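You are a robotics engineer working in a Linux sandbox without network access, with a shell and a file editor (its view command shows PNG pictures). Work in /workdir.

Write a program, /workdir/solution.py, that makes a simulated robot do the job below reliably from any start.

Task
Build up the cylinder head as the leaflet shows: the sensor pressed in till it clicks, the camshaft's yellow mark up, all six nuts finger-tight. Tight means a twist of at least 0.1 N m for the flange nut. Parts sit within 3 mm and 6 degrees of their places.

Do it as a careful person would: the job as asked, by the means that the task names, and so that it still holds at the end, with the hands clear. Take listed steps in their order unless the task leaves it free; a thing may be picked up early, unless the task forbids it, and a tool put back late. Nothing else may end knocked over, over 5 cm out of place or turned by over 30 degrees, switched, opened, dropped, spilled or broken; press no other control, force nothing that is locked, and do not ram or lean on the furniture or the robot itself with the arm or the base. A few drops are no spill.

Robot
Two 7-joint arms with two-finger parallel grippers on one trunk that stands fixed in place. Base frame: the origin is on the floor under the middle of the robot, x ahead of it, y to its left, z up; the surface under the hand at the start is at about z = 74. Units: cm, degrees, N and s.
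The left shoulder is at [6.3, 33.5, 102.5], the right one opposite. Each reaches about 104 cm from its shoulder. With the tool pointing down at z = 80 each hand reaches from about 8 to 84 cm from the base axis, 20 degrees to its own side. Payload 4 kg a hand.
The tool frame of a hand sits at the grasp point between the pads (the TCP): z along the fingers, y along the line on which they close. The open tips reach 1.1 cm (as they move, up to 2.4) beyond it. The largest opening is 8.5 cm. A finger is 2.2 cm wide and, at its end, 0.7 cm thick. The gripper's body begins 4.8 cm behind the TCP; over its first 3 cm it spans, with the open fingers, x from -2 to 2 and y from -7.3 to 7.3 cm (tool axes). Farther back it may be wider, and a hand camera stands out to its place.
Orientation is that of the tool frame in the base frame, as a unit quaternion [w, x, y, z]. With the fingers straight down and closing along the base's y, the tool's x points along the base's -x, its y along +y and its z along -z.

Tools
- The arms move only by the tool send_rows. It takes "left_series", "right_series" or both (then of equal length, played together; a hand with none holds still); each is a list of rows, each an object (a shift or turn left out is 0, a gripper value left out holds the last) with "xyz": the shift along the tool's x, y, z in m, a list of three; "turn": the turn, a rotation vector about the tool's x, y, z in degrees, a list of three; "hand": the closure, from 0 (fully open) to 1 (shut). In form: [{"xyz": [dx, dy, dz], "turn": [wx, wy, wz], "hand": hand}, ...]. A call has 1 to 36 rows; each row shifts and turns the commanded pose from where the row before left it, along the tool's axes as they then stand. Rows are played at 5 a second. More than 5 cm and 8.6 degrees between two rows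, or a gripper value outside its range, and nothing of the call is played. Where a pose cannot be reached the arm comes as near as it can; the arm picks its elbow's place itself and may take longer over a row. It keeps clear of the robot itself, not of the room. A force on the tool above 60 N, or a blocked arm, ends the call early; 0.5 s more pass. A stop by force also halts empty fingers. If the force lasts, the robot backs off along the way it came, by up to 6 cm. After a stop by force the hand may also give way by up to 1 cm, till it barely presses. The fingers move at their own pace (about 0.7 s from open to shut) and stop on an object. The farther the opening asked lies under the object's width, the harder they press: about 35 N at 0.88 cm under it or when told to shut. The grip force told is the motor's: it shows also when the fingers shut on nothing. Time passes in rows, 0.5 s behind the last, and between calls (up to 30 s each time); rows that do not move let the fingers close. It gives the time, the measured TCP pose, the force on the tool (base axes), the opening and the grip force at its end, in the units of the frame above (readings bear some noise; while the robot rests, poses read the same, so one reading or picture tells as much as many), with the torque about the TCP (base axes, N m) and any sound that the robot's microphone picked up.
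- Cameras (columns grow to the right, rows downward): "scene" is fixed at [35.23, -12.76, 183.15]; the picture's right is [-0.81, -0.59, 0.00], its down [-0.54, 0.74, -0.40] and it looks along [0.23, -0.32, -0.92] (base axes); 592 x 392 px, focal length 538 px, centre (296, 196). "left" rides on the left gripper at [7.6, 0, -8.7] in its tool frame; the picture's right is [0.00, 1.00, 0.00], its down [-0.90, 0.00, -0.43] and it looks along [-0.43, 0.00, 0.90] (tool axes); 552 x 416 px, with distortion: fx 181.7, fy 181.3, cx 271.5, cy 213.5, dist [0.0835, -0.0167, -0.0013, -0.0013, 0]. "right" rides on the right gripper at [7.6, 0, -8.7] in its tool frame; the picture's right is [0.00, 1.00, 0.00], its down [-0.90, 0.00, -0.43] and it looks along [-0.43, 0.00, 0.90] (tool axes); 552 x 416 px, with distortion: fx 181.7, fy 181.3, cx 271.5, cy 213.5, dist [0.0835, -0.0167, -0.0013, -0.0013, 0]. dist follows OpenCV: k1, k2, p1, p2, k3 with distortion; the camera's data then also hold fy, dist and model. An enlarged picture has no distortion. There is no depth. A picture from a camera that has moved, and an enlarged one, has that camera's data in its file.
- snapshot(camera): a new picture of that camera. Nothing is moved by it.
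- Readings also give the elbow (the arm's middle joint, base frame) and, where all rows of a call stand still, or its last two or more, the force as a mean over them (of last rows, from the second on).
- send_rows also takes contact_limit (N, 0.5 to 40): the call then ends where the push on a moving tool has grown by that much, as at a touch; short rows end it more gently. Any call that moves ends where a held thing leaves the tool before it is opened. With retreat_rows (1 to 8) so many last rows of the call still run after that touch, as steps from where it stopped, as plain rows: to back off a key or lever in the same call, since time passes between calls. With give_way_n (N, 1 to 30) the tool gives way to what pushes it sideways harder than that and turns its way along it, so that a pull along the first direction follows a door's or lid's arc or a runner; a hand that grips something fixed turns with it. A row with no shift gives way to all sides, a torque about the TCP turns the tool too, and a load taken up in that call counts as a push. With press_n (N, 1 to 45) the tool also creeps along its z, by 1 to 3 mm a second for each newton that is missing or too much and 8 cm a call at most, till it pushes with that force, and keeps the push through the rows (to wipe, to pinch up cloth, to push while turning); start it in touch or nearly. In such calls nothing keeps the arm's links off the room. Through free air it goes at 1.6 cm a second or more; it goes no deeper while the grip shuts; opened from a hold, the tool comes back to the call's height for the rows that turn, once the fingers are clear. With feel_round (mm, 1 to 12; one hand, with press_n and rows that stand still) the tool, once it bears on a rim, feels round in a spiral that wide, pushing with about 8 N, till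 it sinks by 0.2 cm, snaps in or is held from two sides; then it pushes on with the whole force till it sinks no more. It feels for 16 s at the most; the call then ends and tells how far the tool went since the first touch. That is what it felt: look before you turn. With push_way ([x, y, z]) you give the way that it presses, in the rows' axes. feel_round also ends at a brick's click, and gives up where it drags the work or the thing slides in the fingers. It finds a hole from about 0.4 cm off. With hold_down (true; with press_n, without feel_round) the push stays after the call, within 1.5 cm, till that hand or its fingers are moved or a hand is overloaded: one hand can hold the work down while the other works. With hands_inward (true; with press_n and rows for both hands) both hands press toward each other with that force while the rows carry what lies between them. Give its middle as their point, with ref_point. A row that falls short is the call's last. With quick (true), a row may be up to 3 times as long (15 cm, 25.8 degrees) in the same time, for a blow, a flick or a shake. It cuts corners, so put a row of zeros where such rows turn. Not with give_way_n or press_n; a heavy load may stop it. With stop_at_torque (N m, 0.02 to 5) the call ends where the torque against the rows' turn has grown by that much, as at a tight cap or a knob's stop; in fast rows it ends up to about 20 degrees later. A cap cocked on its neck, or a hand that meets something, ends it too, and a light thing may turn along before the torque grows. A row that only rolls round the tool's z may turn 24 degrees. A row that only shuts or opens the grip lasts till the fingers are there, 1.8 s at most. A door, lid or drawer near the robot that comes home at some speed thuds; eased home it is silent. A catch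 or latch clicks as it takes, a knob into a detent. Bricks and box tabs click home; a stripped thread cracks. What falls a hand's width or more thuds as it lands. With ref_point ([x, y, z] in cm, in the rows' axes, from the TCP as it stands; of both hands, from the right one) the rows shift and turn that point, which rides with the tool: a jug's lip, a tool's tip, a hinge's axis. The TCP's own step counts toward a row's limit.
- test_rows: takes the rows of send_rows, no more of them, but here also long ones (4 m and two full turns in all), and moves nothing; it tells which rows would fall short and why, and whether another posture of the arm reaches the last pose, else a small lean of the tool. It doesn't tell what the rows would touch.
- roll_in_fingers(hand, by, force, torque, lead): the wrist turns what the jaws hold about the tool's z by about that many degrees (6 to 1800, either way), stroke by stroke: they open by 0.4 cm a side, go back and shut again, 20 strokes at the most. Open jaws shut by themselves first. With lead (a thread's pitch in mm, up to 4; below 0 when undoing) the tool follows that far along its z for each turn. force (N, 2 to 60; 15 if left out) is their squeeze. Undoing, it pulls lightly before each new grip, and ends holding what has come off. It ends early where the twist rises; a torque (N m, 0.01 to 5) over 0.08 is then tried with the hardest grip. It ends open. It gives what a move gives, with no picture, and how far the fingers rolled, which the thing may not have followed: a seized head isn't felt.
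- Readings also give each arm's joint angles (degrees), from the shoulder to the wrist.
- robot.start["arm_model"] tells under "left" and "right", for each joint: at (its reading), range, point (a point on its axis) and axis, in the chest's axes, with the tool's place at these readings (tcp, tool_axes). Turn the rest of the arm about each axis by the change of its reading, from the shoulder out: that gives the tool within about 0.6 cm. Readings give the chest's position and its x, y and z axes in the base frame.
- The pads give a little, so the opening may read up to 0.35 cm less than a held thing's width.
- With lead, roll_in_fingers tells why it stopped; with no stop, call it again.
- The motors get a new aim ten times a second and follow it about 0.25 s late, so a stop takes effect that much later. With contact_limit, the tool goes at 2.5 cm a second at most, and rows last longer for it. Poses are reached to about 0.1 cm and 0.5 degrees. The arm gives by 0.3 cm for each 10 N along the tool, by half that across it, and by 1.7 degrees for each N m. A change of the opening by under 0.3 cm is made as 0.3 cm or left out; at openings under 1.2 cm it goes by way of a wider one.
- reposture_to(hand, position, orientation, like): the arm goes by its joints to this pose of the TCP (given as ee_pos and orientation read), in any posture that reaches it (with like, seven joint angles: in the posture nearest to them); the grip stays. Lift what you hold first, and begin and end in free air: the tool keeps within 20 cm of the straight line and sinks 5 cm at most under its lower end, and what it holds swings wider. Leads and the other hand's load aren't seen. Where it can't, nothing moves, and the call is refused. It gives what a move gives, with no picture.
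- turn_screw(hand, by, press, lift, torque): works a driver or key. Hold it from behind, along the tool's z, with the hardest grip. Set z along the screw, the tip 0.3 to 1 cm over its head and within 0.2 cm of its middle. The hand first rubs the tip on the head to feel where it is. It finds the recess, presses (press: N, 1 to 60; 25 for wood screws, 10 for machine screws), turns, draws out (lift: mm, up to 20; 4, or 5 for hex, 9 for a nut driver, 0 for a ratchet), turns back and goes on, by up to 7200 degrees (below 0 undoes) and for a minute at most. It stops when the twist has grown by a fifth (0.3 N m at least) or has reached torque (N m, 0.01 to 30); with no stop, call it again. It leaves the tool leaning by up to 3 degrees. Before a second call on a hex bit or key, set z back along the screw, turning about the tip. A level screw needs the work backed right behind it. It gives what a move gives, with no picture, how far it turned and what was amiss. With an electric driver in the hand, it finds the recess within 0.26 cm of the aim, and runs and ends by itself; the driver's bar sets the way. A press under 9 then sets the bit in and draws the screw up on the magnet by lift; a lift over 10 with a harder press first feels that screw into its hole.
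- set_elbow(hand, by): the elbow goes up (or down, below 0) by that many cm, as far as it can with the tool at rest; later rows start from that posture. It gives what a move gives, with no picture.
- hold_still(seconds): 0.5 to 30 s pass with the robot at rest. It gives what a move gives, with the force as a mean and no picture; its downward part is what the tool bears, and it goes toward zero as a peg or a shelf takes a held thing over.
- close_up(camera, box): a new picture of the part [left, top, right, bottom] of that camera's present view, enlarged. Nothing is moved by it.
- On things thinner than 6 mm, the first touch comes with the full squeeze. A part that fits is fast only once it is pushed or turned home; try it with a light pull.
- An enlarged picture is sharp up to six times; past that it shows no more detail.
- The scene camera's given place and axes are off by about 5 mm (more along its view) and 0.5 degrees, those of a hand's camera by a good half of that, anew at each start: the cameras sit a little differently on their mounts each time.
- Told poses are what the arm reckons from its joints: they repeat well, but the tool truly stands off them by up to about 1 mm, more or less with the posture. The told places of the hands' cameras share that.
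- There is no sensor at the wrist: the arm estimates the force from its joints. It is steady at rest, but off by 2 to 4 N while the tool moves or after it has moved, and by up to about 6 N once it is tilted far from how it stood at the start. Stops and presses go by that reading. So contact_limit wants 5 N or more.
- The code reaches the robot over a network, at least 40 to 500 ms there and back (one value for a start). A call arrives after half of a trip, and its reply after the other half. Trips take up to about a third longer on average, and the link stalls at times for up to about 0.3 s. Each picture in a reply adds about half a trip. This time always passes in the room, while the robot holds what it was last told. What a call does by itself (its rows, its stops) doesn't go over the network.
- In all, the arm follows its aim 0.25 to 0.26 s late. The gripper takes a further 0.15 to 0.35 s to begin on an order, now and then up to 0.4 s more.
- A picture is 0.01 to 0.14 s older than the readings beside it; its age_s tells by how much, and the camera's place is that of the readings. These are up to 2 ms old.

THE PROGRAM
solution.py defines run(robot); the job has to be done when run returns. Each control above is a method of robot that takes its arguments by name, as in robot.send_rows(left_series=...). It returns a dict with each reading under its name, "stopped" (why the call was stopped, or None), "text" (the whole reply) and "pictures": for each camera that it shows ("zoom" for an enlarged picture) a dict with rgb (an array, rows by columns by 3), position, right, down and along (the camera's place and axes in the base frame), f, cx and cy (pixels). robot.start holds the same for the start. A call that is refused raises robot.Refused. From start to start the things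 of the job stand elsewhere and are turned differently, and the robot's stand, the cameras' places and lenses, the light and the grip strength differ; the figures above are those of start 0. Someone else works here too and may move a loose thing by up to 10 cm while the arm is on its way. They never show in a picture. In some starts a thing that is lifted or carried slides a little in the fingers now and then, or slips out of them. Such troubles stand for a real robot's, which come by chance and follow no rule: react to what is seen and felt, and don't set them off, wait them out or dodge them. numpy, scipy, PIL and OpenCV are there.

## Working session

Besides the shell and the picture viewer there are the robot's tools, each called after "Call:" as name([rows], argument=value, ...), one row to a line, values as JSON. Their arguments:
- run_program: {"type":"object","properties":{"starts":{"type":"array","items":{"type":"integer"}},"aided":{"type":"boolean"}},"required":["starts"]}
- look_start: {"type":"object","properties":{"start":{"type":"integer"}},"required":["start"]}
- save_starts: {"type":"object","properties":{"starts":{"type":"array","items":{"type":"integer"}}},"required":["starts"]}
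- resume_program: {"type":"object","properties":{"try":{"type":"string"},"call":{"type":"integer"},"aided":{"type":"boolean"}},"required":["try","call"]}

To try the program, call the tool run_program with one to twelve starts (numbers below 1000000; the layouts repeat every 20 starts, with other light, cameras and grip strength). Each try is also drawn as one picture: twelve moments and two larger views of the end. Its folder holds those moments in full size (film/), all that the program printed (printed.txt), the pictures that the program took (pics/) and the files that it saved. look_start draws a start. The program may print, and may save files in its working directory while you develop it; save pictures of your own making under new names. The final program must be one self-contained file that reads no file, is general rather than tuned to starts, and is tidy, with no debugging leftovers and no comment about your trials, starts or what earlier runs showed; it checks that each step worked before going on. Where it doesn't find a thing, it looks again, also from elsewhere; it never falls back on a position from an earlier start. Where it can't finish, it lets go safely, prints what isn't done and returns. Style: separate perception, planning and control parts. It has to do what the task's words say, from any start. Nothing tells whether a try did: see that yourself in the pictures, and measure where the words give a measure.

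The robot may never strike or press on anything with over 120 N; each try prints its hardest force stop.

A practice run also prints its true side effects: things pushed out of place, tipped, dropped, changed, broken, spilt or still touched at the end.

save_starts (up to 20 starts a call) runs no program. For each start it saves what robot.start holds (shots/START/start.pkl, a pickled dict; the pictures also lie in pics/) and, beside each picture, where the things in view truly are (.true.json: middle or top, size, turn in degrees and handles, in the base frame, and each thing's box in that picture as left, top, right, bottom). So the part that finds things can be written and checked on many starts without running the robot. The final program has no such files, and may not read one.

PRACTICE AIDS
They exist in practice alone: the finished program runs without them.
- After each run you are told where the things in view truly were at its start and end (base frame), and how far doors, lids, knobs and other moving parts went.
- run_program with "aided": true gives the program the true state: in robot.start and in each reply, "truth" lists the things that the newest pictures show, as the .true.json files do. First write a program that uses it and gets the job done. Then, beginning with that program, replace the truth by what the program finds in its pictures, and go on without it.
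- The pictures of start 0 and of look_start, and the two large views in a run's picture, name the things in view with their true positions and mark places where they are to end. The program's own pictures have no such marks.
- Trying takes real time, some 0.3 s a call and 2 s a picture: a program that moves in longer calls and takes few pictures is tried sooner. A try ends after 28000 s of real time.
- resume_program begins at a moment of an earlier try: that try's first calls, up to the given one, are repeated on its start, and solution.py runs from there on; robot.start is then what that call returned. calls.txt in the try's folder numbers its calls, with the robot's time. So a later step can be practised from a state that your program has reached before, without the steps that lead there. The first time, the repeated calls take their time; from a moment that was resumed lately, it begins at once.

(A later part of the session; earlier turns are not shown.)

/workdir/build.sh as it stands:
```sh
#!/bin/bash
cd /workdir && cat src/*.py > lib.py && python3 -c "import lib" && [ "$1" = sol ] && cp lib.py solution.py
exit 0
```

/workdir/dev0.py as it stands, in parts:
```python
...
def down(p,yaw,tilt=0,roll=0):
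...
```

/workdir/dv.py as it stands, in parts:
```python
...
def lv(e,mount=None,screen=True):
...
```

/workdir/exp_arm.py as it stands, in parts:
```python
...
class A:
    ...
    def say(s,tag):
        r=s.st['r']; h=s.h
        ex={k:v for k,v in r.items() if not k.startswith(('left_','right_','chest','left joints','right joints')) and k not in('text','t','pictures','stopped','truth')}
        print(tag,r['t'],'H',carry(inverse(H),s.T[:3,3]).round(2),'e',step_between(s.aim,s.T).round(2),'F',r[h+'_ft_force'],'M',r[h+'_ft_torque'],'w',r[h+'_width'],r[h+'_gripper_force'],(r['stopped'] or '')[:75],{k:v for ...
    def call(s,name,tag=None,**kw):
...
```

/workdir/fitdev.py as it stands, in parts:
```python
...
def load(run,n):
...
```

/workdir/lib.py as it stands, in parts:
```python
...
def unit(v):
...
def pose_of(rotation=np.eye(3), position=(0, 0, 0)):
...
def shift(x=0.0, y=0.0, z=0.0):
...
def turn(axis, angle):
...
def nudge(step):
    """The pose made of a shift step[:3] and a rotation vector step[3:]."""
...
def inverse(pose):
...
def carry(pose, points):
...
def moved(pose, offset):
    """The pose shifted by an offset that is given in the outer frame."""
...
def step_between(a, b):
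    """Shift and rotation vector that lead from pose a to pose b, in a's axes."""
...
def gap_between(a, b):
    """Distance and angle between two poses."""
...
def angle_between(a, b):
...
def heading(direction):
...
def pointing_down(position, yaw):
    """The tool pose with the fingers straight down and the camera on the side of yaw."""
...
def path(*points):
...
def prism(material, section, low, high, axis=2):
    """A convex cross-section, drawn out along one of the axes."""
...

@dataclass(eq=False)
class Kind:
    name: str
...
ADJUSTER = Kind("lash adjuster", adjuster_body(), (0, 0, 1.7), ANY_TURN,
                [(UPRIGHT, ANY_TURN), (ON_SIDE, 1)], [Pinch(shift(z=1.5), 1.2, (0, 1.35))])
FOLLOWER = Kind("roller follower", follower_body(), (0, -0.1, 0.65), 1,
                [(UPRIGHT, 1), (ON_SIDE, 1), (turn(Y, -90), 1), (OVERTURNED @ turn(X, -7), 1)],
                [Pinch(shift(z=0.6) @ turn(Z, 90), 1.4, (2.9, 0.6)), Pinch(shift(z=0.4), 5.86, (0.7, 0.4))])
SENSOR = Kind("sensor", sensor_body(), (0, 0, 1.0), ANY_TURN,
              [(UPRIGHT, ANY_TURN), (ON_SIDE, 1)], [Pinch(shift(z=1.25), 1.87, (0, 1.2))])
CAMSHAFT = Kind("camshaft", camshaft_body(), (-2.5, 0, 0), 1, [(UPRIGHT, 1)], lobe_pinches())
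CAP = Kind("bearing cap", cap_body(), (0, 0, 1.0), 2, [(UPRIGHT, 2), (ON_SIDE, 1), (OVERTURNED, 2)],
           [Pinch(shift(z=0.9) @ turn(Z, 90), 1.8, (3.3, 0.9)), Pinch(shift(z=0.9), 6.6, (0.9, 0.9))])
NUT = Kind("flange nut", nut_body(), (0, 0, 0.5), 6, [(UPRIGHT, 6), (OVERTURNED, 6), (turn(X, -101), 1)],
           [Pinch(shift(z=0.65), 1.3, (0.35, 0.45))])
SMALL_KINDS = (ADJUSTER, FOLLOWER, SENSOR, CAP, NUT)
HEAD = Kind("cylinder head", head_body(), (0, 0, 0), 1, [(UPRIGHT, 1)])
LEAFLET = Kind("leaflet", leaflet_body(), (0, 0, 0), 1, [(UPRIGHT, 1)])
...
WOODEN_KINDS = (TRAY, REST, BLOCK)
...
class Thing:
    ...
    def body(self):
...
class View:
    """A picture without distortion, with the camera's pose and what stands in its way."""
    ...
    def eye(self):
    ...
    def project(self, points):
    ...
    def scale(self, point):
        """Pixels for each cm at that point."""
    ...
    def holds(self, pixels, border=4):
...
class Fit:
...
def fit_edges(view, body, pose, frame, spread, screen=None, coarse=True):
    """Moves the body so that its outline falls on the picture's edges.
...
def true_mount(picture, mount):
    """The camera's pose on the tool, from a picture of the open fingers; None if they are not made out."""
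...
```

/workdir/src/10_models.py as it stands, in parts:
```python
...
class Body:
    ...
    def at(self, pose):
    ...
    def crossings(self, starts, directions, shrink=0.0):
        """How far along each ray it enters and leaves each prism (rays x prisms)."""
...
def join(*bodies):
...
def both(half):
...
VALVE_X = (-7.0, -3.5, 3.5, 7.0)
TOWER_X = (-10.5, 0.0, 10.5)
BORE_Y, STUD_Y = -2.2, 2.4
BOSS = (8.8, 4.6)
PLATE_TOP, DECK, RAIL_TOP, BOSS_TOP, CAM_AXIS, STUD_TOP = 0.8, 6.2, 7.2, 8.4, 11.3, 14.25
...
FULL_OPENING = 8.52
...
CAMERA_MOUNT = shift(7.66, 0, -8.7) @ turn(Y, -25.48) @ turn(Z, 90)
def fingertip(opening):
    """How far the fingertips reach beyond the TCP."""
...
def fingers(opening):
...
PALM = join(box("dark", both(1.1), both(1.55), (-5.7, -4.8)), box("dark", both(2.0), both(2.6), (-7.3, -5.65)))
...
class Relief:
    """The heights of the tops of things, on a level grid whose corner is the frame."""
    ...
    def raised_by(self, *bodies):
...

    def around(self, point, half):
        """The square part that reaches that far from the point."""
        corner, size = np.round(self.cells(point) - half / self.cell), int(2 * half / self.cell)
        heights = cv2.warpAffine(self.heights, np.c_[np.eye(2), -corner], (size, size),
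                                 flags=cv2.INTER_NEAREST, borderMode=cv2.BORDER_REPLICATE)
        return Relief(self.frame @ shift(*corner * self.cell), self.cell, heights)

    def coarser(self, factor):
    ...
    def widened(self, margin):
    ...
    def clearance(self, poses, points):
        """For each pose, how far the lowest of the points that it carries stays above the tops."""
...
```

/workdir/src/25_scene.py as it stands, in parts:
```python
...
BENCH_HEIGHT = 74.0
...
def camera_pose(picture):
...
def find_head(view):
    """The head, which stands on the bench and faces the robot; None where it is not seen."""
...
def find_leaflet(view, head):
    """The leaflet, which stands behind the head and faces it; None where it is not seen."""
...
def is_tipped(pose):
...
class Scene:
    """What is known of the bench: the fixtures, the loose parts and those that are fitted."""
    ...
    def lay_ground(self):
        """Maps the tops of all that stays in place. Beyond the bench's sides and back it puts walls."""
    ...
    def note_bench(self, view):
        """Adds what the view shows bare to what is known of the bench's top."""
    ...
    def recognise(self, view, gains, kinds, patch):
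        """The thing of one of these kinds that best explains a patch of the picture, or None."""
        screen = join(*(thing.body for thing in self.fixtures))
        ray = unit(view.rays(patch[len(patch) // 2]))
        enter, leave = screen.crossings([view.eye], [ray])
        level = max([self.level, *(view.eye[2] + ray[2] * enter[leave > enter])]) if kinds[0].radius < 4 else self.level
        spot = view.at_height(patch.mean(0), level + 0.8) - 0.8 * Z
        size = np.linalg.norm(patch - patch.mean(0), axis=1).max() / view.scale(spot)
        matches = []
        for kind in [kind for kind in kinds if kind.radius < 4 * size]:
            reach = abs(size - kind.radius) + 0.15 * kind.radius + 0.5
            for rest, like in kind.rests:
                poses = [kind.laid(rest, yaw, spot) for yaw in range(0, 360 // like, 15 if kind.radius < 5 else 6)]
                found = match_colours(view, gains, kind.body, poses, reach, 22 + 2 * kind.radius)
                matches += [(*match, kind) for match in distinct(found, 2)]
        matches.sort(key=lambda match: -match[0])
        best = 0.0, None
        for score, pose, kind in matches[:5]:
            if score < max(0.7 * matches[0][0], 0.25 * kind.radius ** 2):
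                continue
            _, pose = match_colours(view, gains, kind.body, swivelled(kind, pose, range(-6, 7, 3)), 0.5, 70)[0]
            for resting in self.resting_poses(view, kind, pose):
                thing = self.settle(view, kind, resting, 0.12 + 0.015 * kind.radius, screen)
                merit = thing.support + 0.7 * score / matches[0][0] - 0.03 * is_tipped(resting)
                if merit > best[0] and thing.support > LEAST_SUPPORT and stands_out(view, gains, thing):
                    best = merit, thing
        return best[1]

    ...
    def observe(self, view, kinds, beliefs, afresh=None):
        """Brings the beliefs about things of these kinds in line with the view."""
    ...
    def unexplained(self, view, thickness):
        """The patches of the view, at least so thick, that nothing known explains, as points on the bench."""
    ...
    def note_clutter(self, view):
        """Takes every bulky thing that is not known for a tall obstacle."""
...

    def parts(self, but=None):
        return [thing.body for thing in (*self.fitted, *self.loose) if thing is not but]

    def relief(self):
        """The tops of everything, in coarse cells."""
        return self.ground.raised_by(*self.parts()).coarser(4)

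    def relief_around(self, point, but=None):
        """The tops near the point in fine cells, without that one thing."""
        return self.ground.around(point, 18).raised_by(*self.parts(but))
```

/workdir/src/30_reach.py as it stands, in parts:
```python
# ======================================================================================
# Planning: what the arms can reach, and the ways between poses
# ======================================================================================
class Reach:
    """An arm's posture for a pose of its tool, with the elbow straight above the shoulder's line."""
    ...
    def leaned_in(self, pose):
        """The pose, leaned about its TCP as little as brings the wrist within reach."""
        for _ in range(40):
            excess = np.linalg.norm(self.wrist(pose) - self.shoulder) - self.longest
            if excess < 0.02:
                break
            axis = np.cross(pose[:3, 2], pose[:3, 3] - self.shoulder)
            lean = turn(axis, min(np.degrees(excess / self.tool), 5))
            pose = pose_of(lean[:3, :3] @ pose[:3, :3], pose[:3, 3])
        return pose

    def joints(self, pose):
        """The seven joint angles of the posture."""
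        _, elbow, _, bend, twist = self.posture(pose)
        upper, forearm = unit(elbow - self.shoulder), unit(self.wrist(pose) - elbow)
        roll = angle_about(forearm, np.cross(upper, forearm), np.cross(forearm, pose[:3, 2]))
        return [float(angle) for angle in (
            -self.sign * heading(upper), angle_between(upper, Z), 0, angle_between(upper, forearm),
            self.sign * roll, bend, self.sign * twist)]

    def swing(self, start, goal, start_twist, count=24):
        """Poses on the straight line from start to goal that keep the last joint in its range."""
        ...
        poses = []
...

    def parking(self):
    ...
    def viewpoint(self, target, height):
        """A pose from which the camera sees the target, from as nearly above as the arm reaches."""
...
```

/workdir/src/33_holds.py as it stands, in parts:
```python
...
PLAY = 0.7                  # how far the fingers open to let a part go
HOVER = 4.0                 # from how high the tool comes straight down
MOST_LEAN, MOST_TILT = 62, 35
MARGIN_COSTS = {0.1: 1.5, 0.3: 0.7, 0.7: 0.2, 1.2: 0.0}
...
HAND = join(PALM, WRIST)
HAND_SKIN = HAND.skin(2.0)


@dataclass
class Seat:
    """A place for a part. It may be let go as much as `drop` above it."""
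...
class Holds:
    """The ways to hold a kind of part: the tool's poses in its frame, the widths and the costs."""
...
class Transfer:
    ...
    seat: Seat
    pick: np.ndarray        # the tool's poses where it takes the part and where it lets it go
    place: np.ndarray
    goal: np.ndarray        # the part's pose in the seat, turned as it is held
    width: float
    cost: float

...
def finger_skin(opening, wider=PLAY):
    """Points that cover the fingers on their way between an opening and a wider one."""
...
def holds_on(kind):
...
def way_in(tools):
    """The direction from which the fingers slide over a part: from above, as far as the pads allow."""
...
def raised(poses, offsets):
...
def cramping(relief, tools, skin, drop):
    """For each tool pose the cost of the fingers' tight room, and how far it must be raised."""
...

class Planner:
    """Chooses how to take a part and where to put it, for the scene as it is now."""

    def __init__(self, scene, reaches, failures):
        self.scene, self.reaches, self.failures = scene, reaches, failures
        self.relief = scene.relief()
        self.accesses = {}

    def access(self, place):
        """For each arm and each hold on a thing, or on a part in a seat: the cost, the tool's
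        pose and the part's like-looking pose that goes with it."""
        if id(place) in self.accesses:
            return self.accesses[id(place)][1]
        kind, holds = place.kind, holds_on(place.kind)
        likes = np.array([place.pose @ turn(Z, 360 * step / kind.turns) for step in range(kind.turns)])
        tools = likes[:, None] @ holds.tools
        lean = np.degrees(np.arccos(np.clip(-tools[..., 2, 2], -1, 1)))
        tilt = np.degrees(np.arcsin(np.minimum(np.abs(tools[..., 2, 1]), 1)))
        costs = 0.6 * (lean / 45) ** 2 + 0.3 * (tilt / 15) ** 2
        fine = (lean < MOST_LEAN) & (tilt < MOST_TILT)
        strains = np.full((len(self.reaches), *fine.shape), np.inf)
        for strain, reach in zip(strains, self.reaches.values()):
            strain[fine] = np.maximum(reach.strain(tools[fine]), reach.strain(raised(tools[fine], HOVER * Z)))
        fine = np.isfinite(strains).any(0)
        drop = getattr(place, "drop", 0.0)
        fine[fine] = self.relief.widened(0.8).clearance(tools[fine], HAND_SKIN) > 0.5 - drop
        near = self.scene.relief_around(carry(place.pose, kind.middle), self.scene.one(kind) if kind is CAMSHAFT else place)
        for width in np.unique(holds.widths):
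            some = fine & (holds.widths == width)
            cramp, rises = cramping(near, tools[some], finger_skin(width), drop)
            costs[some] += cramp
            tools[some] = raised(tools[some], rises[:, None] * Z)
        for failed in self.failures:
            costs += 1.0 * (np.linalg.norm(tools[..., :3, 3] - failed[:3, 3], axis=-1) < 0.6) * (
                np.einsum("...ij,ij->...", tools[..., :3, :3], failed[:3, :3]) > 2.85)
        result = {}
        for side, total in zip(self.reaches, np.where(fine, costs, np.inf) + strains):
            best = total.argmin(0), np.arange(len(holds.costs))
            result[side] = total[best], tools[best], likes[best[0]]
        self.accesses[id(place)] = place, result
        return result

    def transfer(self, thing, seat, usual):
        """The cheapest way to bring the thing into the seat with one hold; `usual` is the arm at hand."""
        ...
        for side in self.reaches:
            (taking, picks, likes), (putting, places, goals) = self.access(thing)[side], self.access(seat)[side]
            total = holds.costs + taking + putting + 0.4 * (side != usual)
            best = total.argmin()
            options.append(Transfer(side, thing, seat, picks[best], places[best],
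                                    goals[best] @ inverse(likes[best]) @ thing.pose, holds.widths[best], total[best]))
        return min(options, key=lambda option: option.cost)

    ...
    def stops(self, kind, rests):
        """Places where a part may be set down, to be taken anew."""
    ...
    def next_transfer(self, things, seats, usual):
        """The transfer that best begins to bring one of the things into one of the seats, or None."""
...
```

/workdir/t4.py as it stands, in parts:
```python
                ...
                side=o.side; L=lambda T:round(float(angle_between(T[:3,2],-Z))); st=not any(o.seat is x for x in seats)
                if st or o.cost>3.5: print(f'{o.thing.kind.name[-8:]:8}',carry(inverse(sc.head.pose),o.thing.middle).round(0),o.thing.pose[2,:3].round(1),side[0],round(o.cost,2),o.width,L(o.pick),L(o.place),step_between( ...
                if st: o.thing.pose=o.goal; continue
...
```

View /workdir/v/a.png

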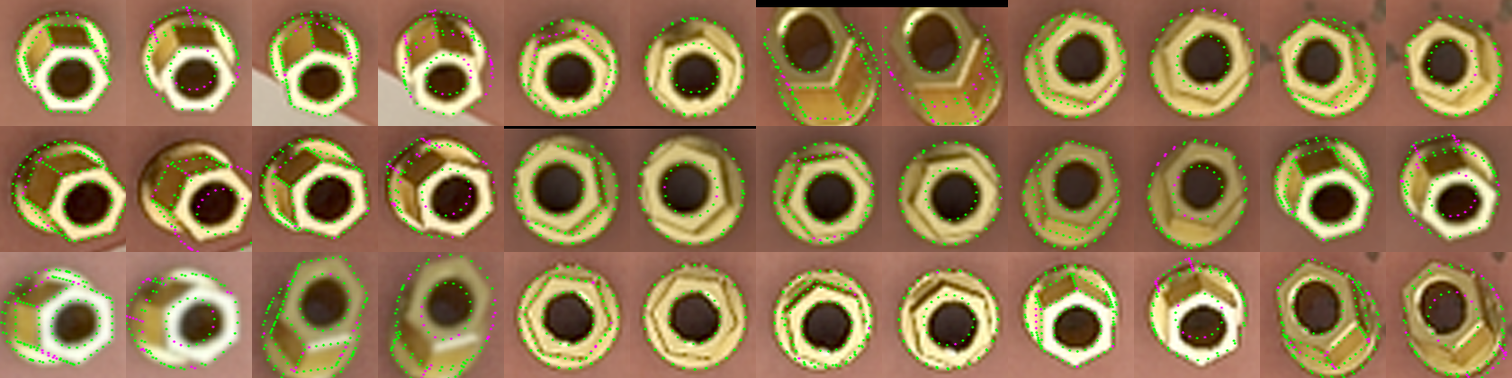

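```bash
cd /workdir; export OMP_NUM_THREADS=1 OPENBLAS_NUM_THREADS=1; python3 - <<'E'
s=open('src/25_scene.py').read()
s=s.replace("merit = thing.support + 0.7 * score / matches[0][0] - 0.03 * is_tipped(resting)",
"merit = (thing.support + 0.7 * score / matches[0][0]\n                         - 0.03 * is_tipped(resting) - 0.2 * (resting[2, 2] < -0.5))")
s=s.replace('''    def relief_around(self, point, but=None):
        """The tops near the point in fine cells, without that one thing."""
        return self.ground.around(point, 18).raised_by(*self.parts(but))
''','''    def relief_around(self, kind, pose):
        """In fine cells, the tops that fingers have to mind at a part in that pose."""
        middle = carry(pose, kind.middle)
        others = [thing.body for thing in (*self.fitted, *self.loose) if thing.kind is not kind
                  or (kind is not CAMSHAFT and np.linalg.norm(thing.middle - middle) > 0.8)]
        return self.ground.around(middle, 16).raised_by(*others).hollowed(kind.body.at(pose))
''')
s=s.replace('''    def parts(self, but=None):
        return [thing.body for thing in (*self.fitted, *self.loose) if thing is not but]

''','').replace("self.ground.raised_by(*self.parts()).coarser(4)","self.ground.raised_by(*(thing.body for thing in (*self.fitted, *self.loose))).coarser(4)")
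open('src/25_scene.py','w').write(s)
s=open('src/10_models.py').read()
s=s.replace('''    def around(self, point, half):''','''    def hollowed(self, body):
        """The relief without what reaches up into the body from below."""
        covered = Relief(self.frame, self.cell, 0 * self.heights).raised_by(body).heights > 0
        return Relief(self.frame, self.cell, np.minimum(
            self.heights, np.where(covered, body.points[:, 2].min(), np.inf), dtype=np.float32))

    def around(self, point, half):''')
open('src/10_models.py','w').write(s)

s=open('src/33_holds.py').read()
a=s.index('class Planner:'); b=s.index('    def transfer(self')
s=s[:a]+'''class Planner:
    """Chooses how to take a part and where to put it, for the scene as it is now."""

    def __init__(self, scene, reaches, failures):
        self.scene, self.reaches, self.failures = scene, reaches, failures
        self.relief = scene.relief()
        self.accesses = {}

    def rate(self, tools, widths, place):
        """For each arm the costs of tool poses at a place, and the poses, raised as far as they must be."""
        lean = np.degrees(np.arccos(np.clip(-tools[..., 2, 2], -1, 1)))
        tilt = np.degrees(np.arcsin(np.minimum(np.abs(tools[..., 2, 1]), 1)))
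        costs = 0.6 * (lean / 45) ** 2 + 0.3 * (tilt / 15) ** 2
        fine = (lean < MOST_LEAN) & (tilt < MOST_TILT)
        strains = np.full((len(self.reaches), *fine.shape), np.inf)
        for strain, reach in zip(strains, self.reaches.values()):
            strain[fine] = np.maximum(reach.strain(tools[fine]), reach.strain(raised(tools[fine], HOVER * Z)))
        fine = np.isfinite(strains).any(0)
        drop = getattr(place, "drop", 0.0)
        fine[fine] = self.relief.widened(0.8).clearance(tools[fine], HAND_SKIN) > 0.5 - drop
        near, rises = self.scene.relief_around(place.kind, place.pose), np.zeros(fine.shape)
        for width in np.unique(widths):
            some = fine & (widths == width)
            cramp, rises[some] = cramping(near, tools[some], finger_skin(width), drop)
            costs[some] += cramp
        for failed in self.failures:
            costs += ((np.linalg.norm(tools[..., :3, 3] - failed[:3, 3], axis=-1) < 0.6)
                      & (np.einsum("...ij,ij->...", tools[..., :3, :3], failed[:3, :3]) > 2.85))
        return dict(zip(self.reaches, np.where(fine, costs, np.inf) + strains)), raised(tools, rises[..., None] * Z)

    def ways_at(self, place, holds):
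        """For each arm and each hold on a part in a place: the least cost, with the tool's pose
        and the one of the part's like-looking poses that goes with it."""
        likes = np.array([place.pose @ turn(Z, angle) for angle in np.arange(0, 360, 360 / place.kind.turns)])
        costs, tools = self.rate(likes[:, None] @ holds.tools, holds.widths, place)
        best = {side: (cost.argmin(0), np.arange(len(holds.costs))) for side, cost in costs.items()}
        return {side: (costs[side][index], tools[index], likes[index[0]]) for side, index in best.items()}

    def access(self, place):
        if place not in self.accesses:
            self.accesses[place] = self.ways_at(place, holds_on(place.kind))
        return self.accesses[place]

'''+s[b:]
s=s.replace('''@dataclass
class Seat:''','''@dataclass(eq=False)
class Seat:''')
s=s.replace('''    pick: np.ndarray        # the tool's poses where it takes the part and where it lets it go
    place: np.ndarray
    goal: np.ndarray        # the part's pose in the seat, turned as it is held
''','''    pick: np.ndarray        # the tool's pose where it takes the part
    goal: np.ndarray        # the part's pose where it is let go
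''')
s=s.replace('''            (taking, picks, likes), (putting, places, goals) = self.access(thing)[side], self.access(seat)[side]
''','''            (taking, picks), (putting, places) = self.access(thing)[side], self.access(seat)[side]
''').replace('''            options.append(Transfer(side, thing, seat, picks[best], places[best],
                                    goals[best] @ inverse(likes[best]) @ thing.pose, holds.widths[best], total[best]))
''','''            goal = places[best] @ inverse(picks[best]) @ thing.pose
            options.append(Transfer(side, thing, seat, picks[best], goal, holds.widths[best], total[best]))
''').replace('''the least cost, with the tool's pose
        and the one of the part's like-looking poses that goes with it."""''','''the least cost, with the tool's pose."""''').replace("(costs[side][index], tools[index], likes[index[0]])","(costs[side][index], tools[index])")
s+='''
    def resting_place(self, side, load, width, seats):
        """The first of the seats, or else the best stop, for a part that is held as it is: (seat, goal)."""
        held = Holds(inverse(load.pose)[None], np.array([round(width, 1)]), np.zeros(1))
        for places in (seats, *(self.stops(load.kind, rests) for rests in (load.kind.rests[:1], load.kind.rests))):
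            ways = [(*self.ways_at(place, held)[side], place) for place in places]
            for cost, tool, place in sorted(ways, key=lambda way: way[0][0])[:1]:
                if np.isfinite(cost[0]):
                    return place, tool[0] @ load.pose
        return None

    def upright_tool(self, thing, depth, width, yaws):
        """The arm and the tool's pose that best bring the fingertips, straight from above, so far up the thing."""
        point, options = carry(thing.pose, depth * Z), []
        for side, reach in self.reaches.items():
            tools = np.array([reach.leaned_in(pointing_down(point + (fingertip(width) + HOVER) * Z, yaw)) for yaw in yaws])
            tools[:, :3, 3] = point - fingertip(width) * tools[:, :3, 2]
            costs = self.rate(tools, width, thing)[0][side] + angle_between(tools[:, :3, 2], -Z)
            options.append((costs.min(), side, tools[costs.argmin()]))
        cost, side, tool = min(options, key=lambda option: option[0])
        return (side, tool) if np.isfinite(cost) else None

    def widest_opening(self, transfer):
        """How far the fingers may stand open as they come down on the part."""
        near = self.scene.relief_around(transfer.thing.kind, transfer.thing.pose)
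        for play in (2.0, 1.3):
            skin = finger_skin(transfer.width, play)
            if cramping(near, transfer.pick[None], skin, 0)[0][0] <= MARGIN_COSTS[0.3]:
                return min(transfer.width + play, FULL_OPENING)
        return transfer.width + PLAY
'''
open('src/33_holds.py','w').write(s)

s=open('src/30_reach.py').read()
s=s.replace("# Planning: what the arms can reach, and the ways between poses","# Planning: what the arms can reach")
a=s.index('    def joints(self, pose):'); b=s.index('    def swing(')
s=s[:a]+s[b:]
s=s.replace("count=24","count=32").replace("if excess < 0.02:","if excess < 0:").replace("min(np.degrees(excess / self.tool), 5)","min(np.degrees(excess / self.tool) + 0.05, 5)")
open('src/30_reach.py','w').write(s)

s=open('t4.py').read()
s=s.replace("L(o.place)","L(o.goal@inverse(o.thing.pose)@o.pick)")
open('t4.py','w').write(s)
E
cat > src/35_routes.py <<'E'


# ======================================================================================
# Planning: the ways between poses, and where to look from
# ======================================================================================

def arched(heights):
    """The lowest arch over the heights: it rises and falls but once, without dents."""
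    index = np.arange(len(heights))
    first, last, here = index[:, None, None], index[:, None], index
    share = (here - first) / np.maximum(last - first, 1)
    chords = heights[first] * (1 - share) + heights[last] * share
    return np.where((first <= here) & (here <= last), chords, 0).max((0, 1))


def route(reach, relief, skin, start, goal, twist):
    """Three legs from start to goal: straight up, across above the tops, and straight down."""
    line = reach.swing(start, goal, twist)
    rises = np.zeros(len(line))
    for _ in range(4):
        poses = np.array([reach.leaned_in(pose) for pose in raised(line, rises[:, None] * Z)])
        lack = 2.0 - relief.widened(1.6).clearance(poses, skin)
        if lack.max() < 0.3:
            break
        rises = arched(rises + np.maximum(lack, 0))
    return [start, poses[0]], poses, [poses[-1], goal]


def paced(poses, stride=4.7, sweep=8.2):
    """Poses along the same way, a row apart, with a gentle start and end."""
    steps = np.array([step_between(a, b) for a, b in zip(poses, poses[1:])])
    lengths = np.maximum(np.linalg.norm(steps[:, :3], axis=1) / stride,
                         np.linalg.norm(steps[:, 3:], axis=1) / sweep) + 1e-9
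    marks = np.r_[0, np.cumsum(lengths)]
    speeds = np.ones(int(np.ceil(marks[-1] + 1)) if marks[-1] > 0.5 else 1)
    speeds[[0, -1]] = 0.5
    result = []
    for mark in np.cumsum(speeds) / speeds.sum() * marks[-1]:
        index = min(np.searchsorted(marks, mark, "right") - 1, len(steps) - 1)
        result.append(poses[index] @ nudge(steps[index] * (mark - marks[index]) / lengths[index]))
    return result


def lookout(reach, scene, thing, near, shunned=()):
    """The tool's pose, not far from `near`, from which the camera best sees the thing; or None."""
    target, nearest = thing.middle, 17 + 1.1 * thing.kind.radius
    slopes = [(0, 0), *((slant, yaw) for slant in (18, 34, 50) for yaw in range(0, 360, 30))]
    sights = np.array([turn(Z, yaw) @ turn(Y, 180 - slant) for slant, yaw in slopes])
    points = thing.skin[np.linspace(0, len(thing.kind.skin) - 1, 30, dtype=int)]
    screen, costs, poses = scene.screen(but=thing), [], []
    for sight, (slant, _) in zip(sights, slopes):
        enter, leave = screen.crossings(points, unit(target - nearest * sight[:3, 2] - points), 0.1)
        hidden = np.mean(np.any((leave > enter) & (enter > 0), 1))
        again = sum(angle_between(sight[:3, 2], target - eye) < 25 for eye in shunned)
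        for further in (0, 8, 20):
            for roll in range(0, 360, 30):
                poses.append(moved(sight, target) @ turn(Z, roll) @ shift(z=-nearest - further)
                             @ turn(Y, 15) @ shift(*-CAMERA_MOUNT[:3, 3]))
                costs.append(5 * hidden + ((slant - 18) / 40) ** 2 + further / 12 + 2 * again)
    poses = np.array(poses)
    costs += reach.strain(poses) + np.linalg.norm(poses[:, :3, 3] - near[:3, 3], axis=1) / 40
    costs += (3 - np.einsum("nij,ij->n", poses[:, :3, :3], near[:3, :3])) / 5
    order = np.argsort(costs)[:min(200, np.isfinite(costs).sum())]
    clear = scene.relief().widened(1.6).clearance(poses[order], GRIPPER_SKIN) > 1.5
    return poses[order[clear][0]] if clear.any() else None
E
python3 - <<'E'
s=open('/workdir/src/33_holds.py').read()
s=s.replace("HAND_SKIN = HAND.skin(2.0)\n","HAND_SKIN = HAND.skin(2.0)\nGRIPPER_SKIN = join(HAND, fingers(0), fingers(4), fingers(FULL_OPENING)).skin(2.0)\n")
open('/workdir/src/33_holds.py','w').write(s)
E
cat > src/40_arm.py <<'E'


# ======================================================================================
# Control: the arms
# ======================================================================================

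TOUCH = 6.0                 # the force that counts as a touch


class Trouble(Exception):
    """A step did not go as planned."""


def closure(opening):
    return float(np.clip(1 - opening / FULL_OPENING, 0, 1))


class Arm:
    """One arm with its gripper and its camera."""

    MOST_ROWS = 36

    def __init__(self, robot, side):
        self.robot, self.side = robot, side
        self.reach = Reach(robot.start, side)
        self.note(robot.start)
        self.lens = robot.start["pictures"][side]
        self.told_mount = self.mount = inverse(self.pose) @ camera_pose(self.lens)
        self.load = None        # the part that it holds, posed in the tool's frame

    def note(self, reply):
        """Takes over the readings of a reply."""
        self.reply = reply
        w, x, y, z = self.read("orientation")
        self.pose = pose_of(Rotation.from_quat([x, y, z, w]).as_matrix(), self.read("ee_pos"))
        self.opening = float(np.clip(self.read("width"), 0, FULL_OPENING))
        self.twist = self.reach.sign * self.read("joint angles")[6]

    def read(self, name):
        return self.reply[f"{self.side}_{name}"]

    def send(self, rows, **options):
        """Plays rows. It tells why they were cut short, or None."""
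        self.note(self.robot.send_rows(**{f"{self.side}_series": rows}, **options))
        return self.reply["stopped"]

    def follow(self, poses, opening=None, **options):
        """Takes the tool through the poses, one row for each. It tells why it stopped, or None."""
        steps = [step_between(a, b) for a, b in zip([self.pose, *poses], poses)]
        rows = [{"xyz": (step[:3] / 100).tolist(), "turn": step[3:].tolist()} for step in steps] + [{}]
        if opening is not None:
            rows[0]["hand"] = closure(opening)
        for first in range(0, len(rows), self.MOST_ROWS):
            stop = self.send(rows[first:first + self.MOST_ROWS], **options)
            if stop:
                return stop
        return None

    def move(self, *poses):
        return self.follow(paced([self.pose, *poses]))

    def feel(self, *poses, stride=0.5):
        """Moves slowly through the poses until the tool touches something. It tells whether it did."""
        return bool(self.follow(paced([self.pose, *poses], stride, 2.0), contact_limit=TOUCH))

    def grip(self, opening):
        self.send([{"hand": closure(opening)}])

    def close_up(self, target, scale):
        """A picture of the target with about so many pixels for each cm, as far as the camera can."""
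        lens, size = self.lens, np.array(self.lens["rgb"].shape[1::-1])
        local = carry(inverse(self.pose @ self.mount), target)
        local[2] = max(local[2], 0.5 * np.linalg.norm(local))
        matrix = np.array([[lens["f"], 0, lens["cx"]], [0, lens["fy"], lens["cy"]], [0, 0, 1]])
        pixel = cv2.projectPoints(local[None], np.zeros(3), np.zeros(3), matrix, np.array(lens["dist"]))[0].ravel()
        half = size / 2 / np.clip(scale * local[2] / lens["f"], 1.15, 6)
        pixel = np.clip(pixel, half, size - half)
        box = [int(value) for value in (*(pixel - half), *(pixel + half))]
        picture = self.robot.close_up(camera=self.side, box=box)["pictures"]["zoom"]
        self.pose = camera_pose(picture) @ inverse(self.told_mount)
        return picture

    def view(self, target, scale):
        picture = self.close_up(target, scale)
        return View(picture, self.pose @ self.mount, join(fingers(self.opening), PALM).at(self.pose))

    def calibrate(self):
        """Finds out how the camera sits on the tool, from the open fingers."""
        if self.mount is self.told_mount:
            mount = true_mount(self.close_up(carry(self.pose, -0.5 * Z), 33), self.told_mount)
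            self.mount = self.mount if mount is None else mount
E
cat > src/27_checks.py <<'E'


# ======================================================================================
# Perception: the head from close by, and the parts in the hand and in their seats
# ======================================================================================

def head_near(view, scene, point, leeway, screen=None):
    """The head's pose as the view shows it near that point."""
    frame = pose_of(scene.head.pose[:3, :3], point)
    screens = [thing.body for thing in (*scene.fitted, *scene.loose)] + ([screen] if screen else [])
    fit = fit_edges(view, HEAD.body, scene.head.pose, frame, (leeway, leeway, 0.02, 0.02, 0.02, 2 * leeway),
                    join(*screens) if screens else None, leeway > 0.1)
    return fit if fit.support > 0.45 else Fit(scene.head.pose)


def held_pose(view, tool, load, leeway):
    """Fits the part between the pads, where it can only slide along them and swivel on them."""
    contact = tool @ shift(z=1.6)
    swivel = leeway * 20 / max(1.0, load.kind.radius / 3)
    fit = fit_edges(view, load.kind.body, tool @ load.pose, contact, (leeway, 0.04, leeway, 0.7, swivel, 0.7), None, leeway > 0.1)
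    return Thing(load.kind, inverse(tool) @ fit.pose, fit.support)


def seated_pose(view, scene, thing):
    """Fits a part that has been put into its seat."""
    frame = pose_of(thing.pose[:3, :3], thing.middle)
    swing = 4 / thing.kind.radius
    fit = fit_edges(view, thing.kind.body, thing.pose, frame, (0.1, 0.1, 0.15, swing, swing, swing), scene.screen(but=thing))
    return Thing(thing.kind, fit.pose, fit.support)
E
cat > src/50_job.py <<'E'


# ======================================================================================
# Control: looking round, and handling the parts
# ======================================================================================

class Fitter:
    """The two arms at the bench. One of them works while the other is parked."""

    def __init__(self, robot):
        self.robot = robot
        self.arms = {side: Arm(robot, side) for side in ("left", "right")}
        self.arm, self.scene, self.failures = self.arms["right"], None, []

    def planner(self):
        return Planner(self.scene, {side: arm.reach for side, arm in self.arms.items()}, self.failures)

    def travel(self, goal, opening=None):
        """Takes the working arm over all that is known to the goal."""
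        arm = self.arm
        if self.scene is None:
            legs = [[arm.reach.leaned_in(pose) for pose in arm.reach.swing(arm.pose, goal, arm.twist)]]
        else:
            skin = np.vstack([GRIPPER_SKIN, *([arm.load.skin[::3]] if arm.load else [])])
            legs = route(arm.reach, self.scene.relief(), skin, arm.pose, goal, arm.twist)
        pace = (3.0, 5.0) if arm.load and arm.load.kind is CAMSHAFT else ()
        stop = arm.follow([pose for leg in legs for pose in paced(leg, *pace)], opening)
        distance, angle = gap_between(arm.pose, goal)
        if stop or distance > 1 or angle > 4:
            raise Trouble(stop or "the arm did not get where it was sent")

    def park(self):
        if gap_between(self.arm.pose, self.arm.reach.parking())[0] > 2:
            self.travel(self.arm.reach.parking(), FULL_OPENING)

    def use(self, side):
        if side != self.arm.side:
            self.park()
            self.arm = self.arms[side]
        return self.arm

    # --- Looking

    def overlook(self, target, height):
        """Brings a camera high over the target."""
        side = min(self.arms, key=lambda side: self.arms[side].reach.viewpoint(target, height)[1] + (side != self.arm.side))
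        self.travel(self.use(side).reach.viewpoint(target, height)[0], FULL_OPENING)
        self.arm.calibrate()

    def first_views(self):
        """Views in which to look for the head."""
        for pictures in (self.robot.snapshot(camera="scene")["pictures"], self.robot.start["pictures"]):
            yield View(pictures["scene"], camera_pose(pictures["scene"]))
        for bearing in (0, -40, 40, -70, 70):
            target = carry(turn(Z, bearing), (62, 0, BENCH_HEIGHT))
            self.overlook(target, 48)
            yield self.arm.view(target, 4)

    def survey(self):
        """Finds the head and all that lies round it."""
        for self.arm in self.arms.values():
            self.arm.calibrate()
            self.park()
        for first in self.first_views():
            rough = find_head(first)
            if rough:
                break
        else:
            raise Trouble("the cylinder head is nowhere to be seen")
        self.scene = scene_from(first, rough)
        self.overlook(carry(rough.pose, 2 * Y), 38)
        view = self.arm.view(carry(rough.pose, 8 * Z), 15)
        for leeway in (0.7, 0.2):
            self.scene.head = Thing(HEAD, levelled(head_near(view, self.scene, carry(rough.pose, 8 * Z), leeway).pose))
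        first.pose = self.scene.head.pose @ inverse(rough.pose) @ first.pose
        self.scene = scene_from(first, self.scene.head)
        wide = [self.sweep(x, 2) for x in (0, -34, 36)]
        for view in wide:
            self.scene.note_clutter(view)
        self.scene.lay_ground()

    def sweep(self, x, y, height=38):
        """Looks over the bench round that place of the head's frame, first widely and then closely."""
        scene, target = self.scene, carry(self.scene.head.pose, (x, y, 0))
        self.overlook(target, height)
        wide = self.arm.view(target, 7)
        scene.note_bench(wide)
        scene.observe(wide, WOODEN_KINDS, scene.fixtures)
        scene.lay_ground()
        scene.observe(wide, (CAMSHAFT,), scene.loose)
        spots = np.array([patch.mean(0) for patch in scene.unexplained(wide, 0.5) if np.ptp(patch, axis=0).max() < 14])
        spots = [spot for spot in spots if np.linalg.norm(spot - target) < 30]
        while spots:
            group = [spot for spot in spots if np.linalg.norm(spot - spots[0]) < 13]
            view = self.arm.view((np.min(group, 0) + np.max(group, 0)) / 2, 15)
            scene.observe(view, SMALL_KINDS, scene.loose)
            spots = [spot for spot in spots[1:] if not view.holds(view.project(spot), 3.5 * view.scale(spot))]
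        return wide

    def look_at(self, thing, near, shunned=()):
        pose = lookout(self.arm.reach, self.scene, thing, near, shunned)
        if pose is None:
            raise Trouble(f"there is no view of the {thing.kind.name}")
        self.travel(pose, FULL_OPENING)
        return self.arm.view(thing.middle, min(28, 160 / thing.kind.radius))

    def look_again(self, thing, near):
        """Brings what is known of a loose part and its neighbours up to date."""
        scene, view = self.scene, self.look_at(thing, near)
        scene.observe(view, SMALL_KINDS if thing.kind in SMALL_KINDS else (thing.kind,), scene.loose, thing)

    def search(self, kind):
        """Looks over the bench, from ever new places, until a loose part of that kind turns up."""
        for x, y in ((0, -9), (0, 14), (-30, -6), (-30, 16), (32, -6), (32, 16), (-52, 4), (54, 4), (-17, 0), (17, 0)):
            self.sweep(x, y, 32)
            if any(thing.kind is kind for thing in self.scene.loose):
                return
        raise Trouble(f"no further {kind.name} is to be seen")

    # --- Taking and putting

    def choose(self, seats):
        """The next transfer, planned on a fresh look at its part."""
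        kind, seen = seats[0].kind, []
        for _ in range(8):
            things = [thing for thing in self.scene.loose if thing.kind is kind]
            transfer = things and self.planner().next_transfer(
                [thing for thing in things if thing in seen] or things, seats, self.arm.side)
            if transfer and transfer.thing in seen:
                return transfer
            if transfer:
                self.use(transfer.side)
                place = transfer.thing.middle
                self.look_again(transfer.thing, transfer.pick)
                seen = [thing for thing in self.scene.loose if np.linalg.norm(thing.middle - place) < 3]
            elif seen:
                seen = []
            elif things:
                raise Trouble(f"there is no way to take the {kind.name}")
            else:
                self.search(kind)
        raise Trouble(f"no {kind.name} stays to be taken")

    def take(self, transfer):
        arm, thing, pick = self.use(transfer.side), transfer.thing, transfer.pick
        backed = moved(pick, 2 * way_in(pick))
        self.failures.append(pick)
        self.travel(moved(backed, Z), self.planner().widest_opening(transfer))
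        arm.feel(backed, moved(pick, 0.6 * way_in(pick)))
        arm.feel(pick)
        if gap_between(arm.pose, pick)[0] > 0.3:
            raise Trouble(f"the fingers met something on their way to the {thing.kind.name}")
        arm.grip(0)
        if not -0.4 < arm.opening - transfer.width < 0.25:
            raise Trouble(f"the fingers did not close on the {thing.kind.name}")
        slide = step_between(arm.pose, pick) * [1, 0, 1, 0, 1, 0]
        arm.load = Thing(thing.kind, nudge(slide) @ inverse(pick) @ thing.pose)
        self.scene.loose.remove(thing)
        self.failures.pop()
        if arm.move(moved(arm.pose, HOVER * Z)):
            raise Trouble(f"the {thing.kind.name} was lost")

    def look_at_load(self):
        arm = self.arm
        view = arm.view(carry(arm.pose, arm.load.middle), min(45, 170 / arm.load.kind.radius))
        arm.load = held_pose(view, arm.pose, arm.load, 0.12)
        return view

    def put(self, seat, goal):
        arm, scene = self.arm, self.scene
        self.look_at_load()
        above = seat.entry + 1.2 - (goal[2, 3] - seat.pose[2, 3])
        self.travel(moved(goal, above * Z) @ inverse(arm.load.pose))
        view = self.look_at_load()
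        if seat.entry:
            head = head_near(view, scene, goal[:3, 3], 0.1, arm.load.body.at(arm.pose)).pose
            goal = head @ inverse(scene.head.pose) @ goal
        tool = goal @ inverse(arm.load.pose)
        arm.feel(moved(tool, (above - 0.8) * Z))
        arm.feel(moved(tool, -0.2 * Z * (goal[2, 3] - seat.pose[2, 3] < 0.1)), stride=0.3)
        short = (arm.pose @ arm.load.pose)[2, 3] - goal[2, 3]
        placed = Thing(seat.kind, moved(goal, (seat.pose[2, 3] - goal[2, 3]) * Z))
        return placed, short

    def let_go(self):
        arm = self.arm
        arm.grip(arm.opening + PLAY)
        arm.load = None
        backed = moved(arm.pose, 2 * way_in(arm.pose))
        arm.move(backed, moved(backed, 2 * Z))

    def check(self, thing):
        view = self.look_at(thing, self.arm.pose)
        return seated_pose(view, self.scene, thing)

    def fit(self, seats):
        seats = list(seats)
        while seats:
            transfer = self.choose(seats)
            self.take(transfer)
            placed, short = self.put(transfer.seat, transfer.goal)
            self.let_go()
            if transfer.seat in seats:
                seats.remove(transfer.seat)
                self.scene.fitted.append(placed)
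                self.check(placed)
            else:
                self.scene.loose.append(placed)

    def press(self, thing, force):
        top = thing.kind.body.points[:, 2].max()
        side, tool = self.planner().upright_tool(thing, top, 0.0, range(0, 360, 15))
        arm = self.use(side)
        self.travel(moved(tool, 2 * Z), 0)
        arm.feel(tool, stride=0.3)
        arm.send([{}] * 8, press_n=force)
        heard = arm.reply.get("heard")
        arm.move(moved(arm.pose, HOVER * Z))
        return heard

    def tighten(self, nut):
        yaws = heading(nut.pose[:3, 0]) + np.arange(0, 360, 60)
        side, tool = self.planner().upright_tool(nut, 0.35, 1.3, yaws)
        arm = self.use(side)
        self.travel(moved(tool, 2 * Z), 2.6)
        arm.feel(moved(tool, 0.6 * Z))
        arm.feel(tool)
        for _ in range(5):
            arm.note(self.robot.roll_in_fingers(hand=side, by=1800, lead=1.25, torque=0.2))
            if arm.reply["stopped"]:
                break
        arm.move(moved(arm.pose, HOVER * Z))
        nut.pose = moved(nut.pose, -0.7 * Z)


def scene_from(view, head):
    scene = Scene(head)
    scene.note_bench(view)
    leaflet = find_leaflet(view, head)
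    scene.fixtures += [leaflet] if leaflet else []
    scene.lay_ground()
    return scene


def levelled(pose):
    return moved(turn(Z, heading(pose[:3, 0])), (*pose[:2, 3], BENCH_HEIGHT))


def seats_in(head):
    """The seats in the order of the leaflet's steps."""
    def seat(kind, place, drop, entry):
        return Seat(kind, head @ shift(*place), drop, entry)

    return ([seat(ADJUSTER, (x, BORE_Y, 5.0), 1.2, 2.2) for x in VALVE_X],
            [seat(FOLLOWER, (x, 0, 8.2), 0, 0.5) for x in VALVE_X],
            [seat(SENSOR, (*BOSS, BOSS_TOP), 0.7, 1.65)],
            [seat(CAMSHAFT, (0, 0, CAM_AXIS), 0, 4.5)],
            [seat(CAP, (x, 0, CAM_AXIS), 1.5, 2.95) for x in TOWER_X],
            [seat(NUT, (x, y, 13.8), 0, 0.45) for x in TOWER_X for y in both(STUD_Y)])


def run(robot):
    fitter = Fitter(robot)
    fitter.survey()
    for seats in seats_in(fitter.scene.head.pose):
        fitter.fit(seats)
        if seats[0].kind is SENSOR:
            fitter.press(fitter.scene.fitted[-1], 30)
    for nut in [thing for thing in fitter.scene.fitted if thing.kind is NUT]:
        fitter.tighten(nut)
    fitter.park()
E
./build.sh; python3 t4.py 20 26 | tail -n +7
```

```text
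== 20
follower [-44.   4.   1.] [0. 0. 1.] r 4.0 1.4 30 30 [-1.7  -0.    4.34] 0.1 False
sensor   [-12. -11.   1.] [-1. -0. -0.] r 6.7 1.9 15 15 [ 1.21 -0.    2.27] 2.2 (array([-10.6,  14.1,   1. ]), array([-1.,  0.,  0.]))
== 26
NONE roller follower [(array([-18.,  -2.,   1.]), array([ 1., -0., -0.]))]
sensor   [-7. 12.  1.] [-1.  0. -0.] l 7.99 1.9 15 15 [-1.71 -0.    1.49] 2.2 (array([-48.9,  -5.3,   1. ]), array([-1., -0.,  0.]))
sensor   [-48.  -5.   1.] [-1. -0.  0.] l 4.66 1.9 45 45 [-0.88 -0.    3.57] 0.1 False
NONE flange nut [(array([41.,  1.,  1.]), array([-0.,  0., -1.]))]
```

```bash
cd /workdir; export OMP_NUM_THREADS=1 OPENBLAS_NUM_THREADS=1; cat > hook.py <<'E'
"""dev: logging hooks round lib (log.txt, views.pkl in the run folder)"""
import os
os.environ['OMP_NUM_THREADS']=os.environ['OPENBLAS_NUM_THREADS']='1'
import sys,time,pickle,traceback,inspect
import numpy as np, lib
from lib import *
cv2.setNumThreads(1)
np.set_printoptions(suppress=True,linewidth=200)
S=dict(n=0,t=0,f=None,truth=None)
LOG=open('log.txt','w',buffering=1); VW=open('views.pkl','wb')
def say(*a): print(f"[{S['n']:4d} {S['t']:6.1f}]",*a,file=LOG)
def H(p):
    sc=S['f'] and S['f'].scene
    return (carry(inverse(sc.head.pose),p) if sc else np.asarray(p)).round(2).tolist()
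def R(x): return np.round(x,2).tolist()
def lean(T): return round(float(angle_between(T[:3,2],-Z)))
def nm(k): return k.name.split()[-1]
def TH(t): return f"{nm(t.kind)}{H(t.middle)} up{np.round(t.pose[2,:3],2).tolist()} s{t.support:.2f}"
class Proxy:
    def __init__(s,r): s.r=r; s.start=r.start; s.Refused=r.Refused
    def __getattr__(s,name):
        def call(**kw):
            r=getattr(s.r,name)(**kw); S['n']+=1; S['t']=r.get('t',S['t']); S['truth']=r.get('truth')
            ex={k:v for k,v in r.items() if not k.startswith(('left_','right_','chest','left joints','right joints','stopped')) and k not in('text','t','pictures','truth')}
            if name not in('close_up','snapshot'):
                h=kw.get('hand') or ('left' if 'left_series' in kw else 'right'); opt={k:v for k,v in kw.items() if 'series' not in k}
                if opt or ex or r.get('stopped') or VERB: say('   .',name[:9],h[0],len(kw.get(h+'_series',[])),opt or '',H(r[h+'_ee_pos']),'F',r[h+'_ft_force'],'w',r[h+'_width'],(r.get('stopped') or '')[:60],ex or '')
            return r
        return call
VERB=False
def wrap(obj,name,after=None,before=None):
    if not hasattr(obj,name): return
    f=getattr(obj,name)
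    def g(*a,**k):
        if before: before(*a,**k)
        try: r=f(*a,**k)
        except Trouble as e:
            if not getattr(e,'said',0): say('TROUBLE',name,e); e.said=1
            raise
        if after: after(r,*a,**k)
        return r
    setattr(obj,name,g)
def things(L): return [(t.kind.name,t.pose.copy(),t.support) for t in L]
def keep(v,a,*_,**__):
    sc=S['f'].scene; fr=[x.function for x in inspect.stack()[2:9] if x.function!='g']
    pickle.dump(dict(n=S['n'],tag=fr,side=a.side,pose=a.pose,mount=a.mount,w=a.opening,f=v.focal,c=v.centre+.5,load=a.load and things([a.load])[0],truth=S['truth'],
        scene=sc and dict(head=sc.head.pose,fixtures=things(sc.fixtures),loose=things(sc.loose),fitted=things(sc.fitted),bench=sc.bench,clutter=[c.corners for c in sc.clutter])),VW); VW.flush()
wrap(Arm,'view',keep)
wrap(Fitter,'__init__',lambda r,f,*a:S.update(f=f))
def surveyed(r,f):
    from collections import Counter
    say('SURVEY',R(f.scene.head.pose[:3,3]),round(heading(f.scene.head.pose[:3,0]),2),dict(Counter(nm(t.kind) for t in f.scene.things())),'clutter',[H(c.points.mean(0)) for c in f.scene.clutter],'cal',[a.mount is not a.told_mount for a in f.arms.values()],'cpu',round(time.process_time()))
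    sc=f.scene; pickle.dump(dict(head=sc.head.pose,fixtures=things(sc.fixtures),loose=things(sc.loose),fitted=[],bench=sc.bench,clutter=[c.corners for c in sc.clutter]),open('scene.pkl','wb'))
wrap(Fitter,'survey',surveyed)
wrap(Fitter,'take',lambda r,f,t:say('  held w',R(f.arm.opening),'F',f.arm.read('ft_force'),'M',f.arm.read('ft_torque')),
     lambda f,t:say('TAKE',t.side[0],TH(t.thing),'cost',R(t.cost),'w',t.width,'lean',lean(t.pick),lean(t.goal@inverse(t.thing.pose)@t.pick),'hold',R((inverse(t.pick)@t.thing.pose)[:3,3]),'->',H(t.goal[:3,3])))
wrap(lib,'held_pose',lambda r,v,tool,load,*a:say('  inhand s',R(r.support),R((lambda c:np.r_[r.middle-load.middle,step_between(np.eye(4),c)[3:]])(r.pose@inverse(load.pose)))))
wrap(lib,'head_near',lambda r,v,sc,p,*a:say('  head s',R(r.support),r.samples,R(step_between(moved(sc.head.pose,p-sc.head.pose[:3,3]),r.pose@inverse(sc.head.pose)@moved(sc.head.pose,p-sc.head.pose[:3,3])))))
wrap(lib,'seated_pose',lambda r,v,sc,t,*a:say('  seated s',R(r.support),R(np.r_[sc.head.pose[:3,:3].T@(r.middle-t.middle),step_between(t.pose,r.pose)[3:]])))
wrap(Fitter,'put',lambda r,f,*a:say('  put',R(r[1]) if isinstance(r,tuple) else ''))
wrap(Fitter,'look_again',lambda r,f,t,*a:say('  looked',TH(t),'=>',[TH(x) for x in f.scene.loose if np.linalg.norm(x.middle-t.middle)<3]))
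for n in('travel','choose','search','press','tighten','check','look_at'): wrap(Fitter,n)
def main(robot,fn=None):
    t=time.time()
    try: (fn or lib.run)(Proxy(robot))
    except Exception as e: say(traceback.format_exc()); print('EXC',repr(e))
    say('END real',round(time.time()-t),'cpu',round(time.process_time()))
E
cat > solution.py <<'E'
import sys; sys.path.insert(0,'/workdir')
import hook
def run(robot): hook.main(robot)
E
cat >> dv.py <<'E'
KINDS={k.name:k for k in (*SMALL_KINDS,CAMSHAFT,HEAD,LEAFLET,*WOODEN_KINDS)}
def rundir(r): return sorted(glob.glob(f'/workdir/runs/{r}'))[0]
def views(r):
    f=open(rundir(r)+'/views.pkl','rb'); out=[]
    try:
        while 1: e=pickle.load(f); e['dir']=rundir(r); out.append(e)
    except EOFError: return out
def V(e):
    e=dict(e); e['rgb']=np.array(Image.open(glob.glob(f"{e['dir']}/pics/{e['n']:03d}_*.png")[0]).convert('RGB')); return lv(e)
def thing(t): return Thing(KINDS[t[0]],t[1],t[2])
def scene_of(d):
    sc=Scene(Thing(HEAD,d['head'])); sc.fixtures+=[thing(t) for t in d['fixtures'][1:]]; sc.loose=[thing(t) for t in d['loose']]; sc.fitted=[thing(t) for t in d['fitted']]
    sc.bench=d['bench']; sc.clutter=[prism('dark',c[0,:4,:2],74,98) for c in d['clutter']]; sc.lay_ground(); return sc
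E
python3 -c "
import os; os.chdir('/tmp'); import sys; sys.path.insert(0,'/workdir'); import hook"; df -h /workdir | tail -1
```

```text
/dev/vda        252G  2.0G   80G   3% /
```

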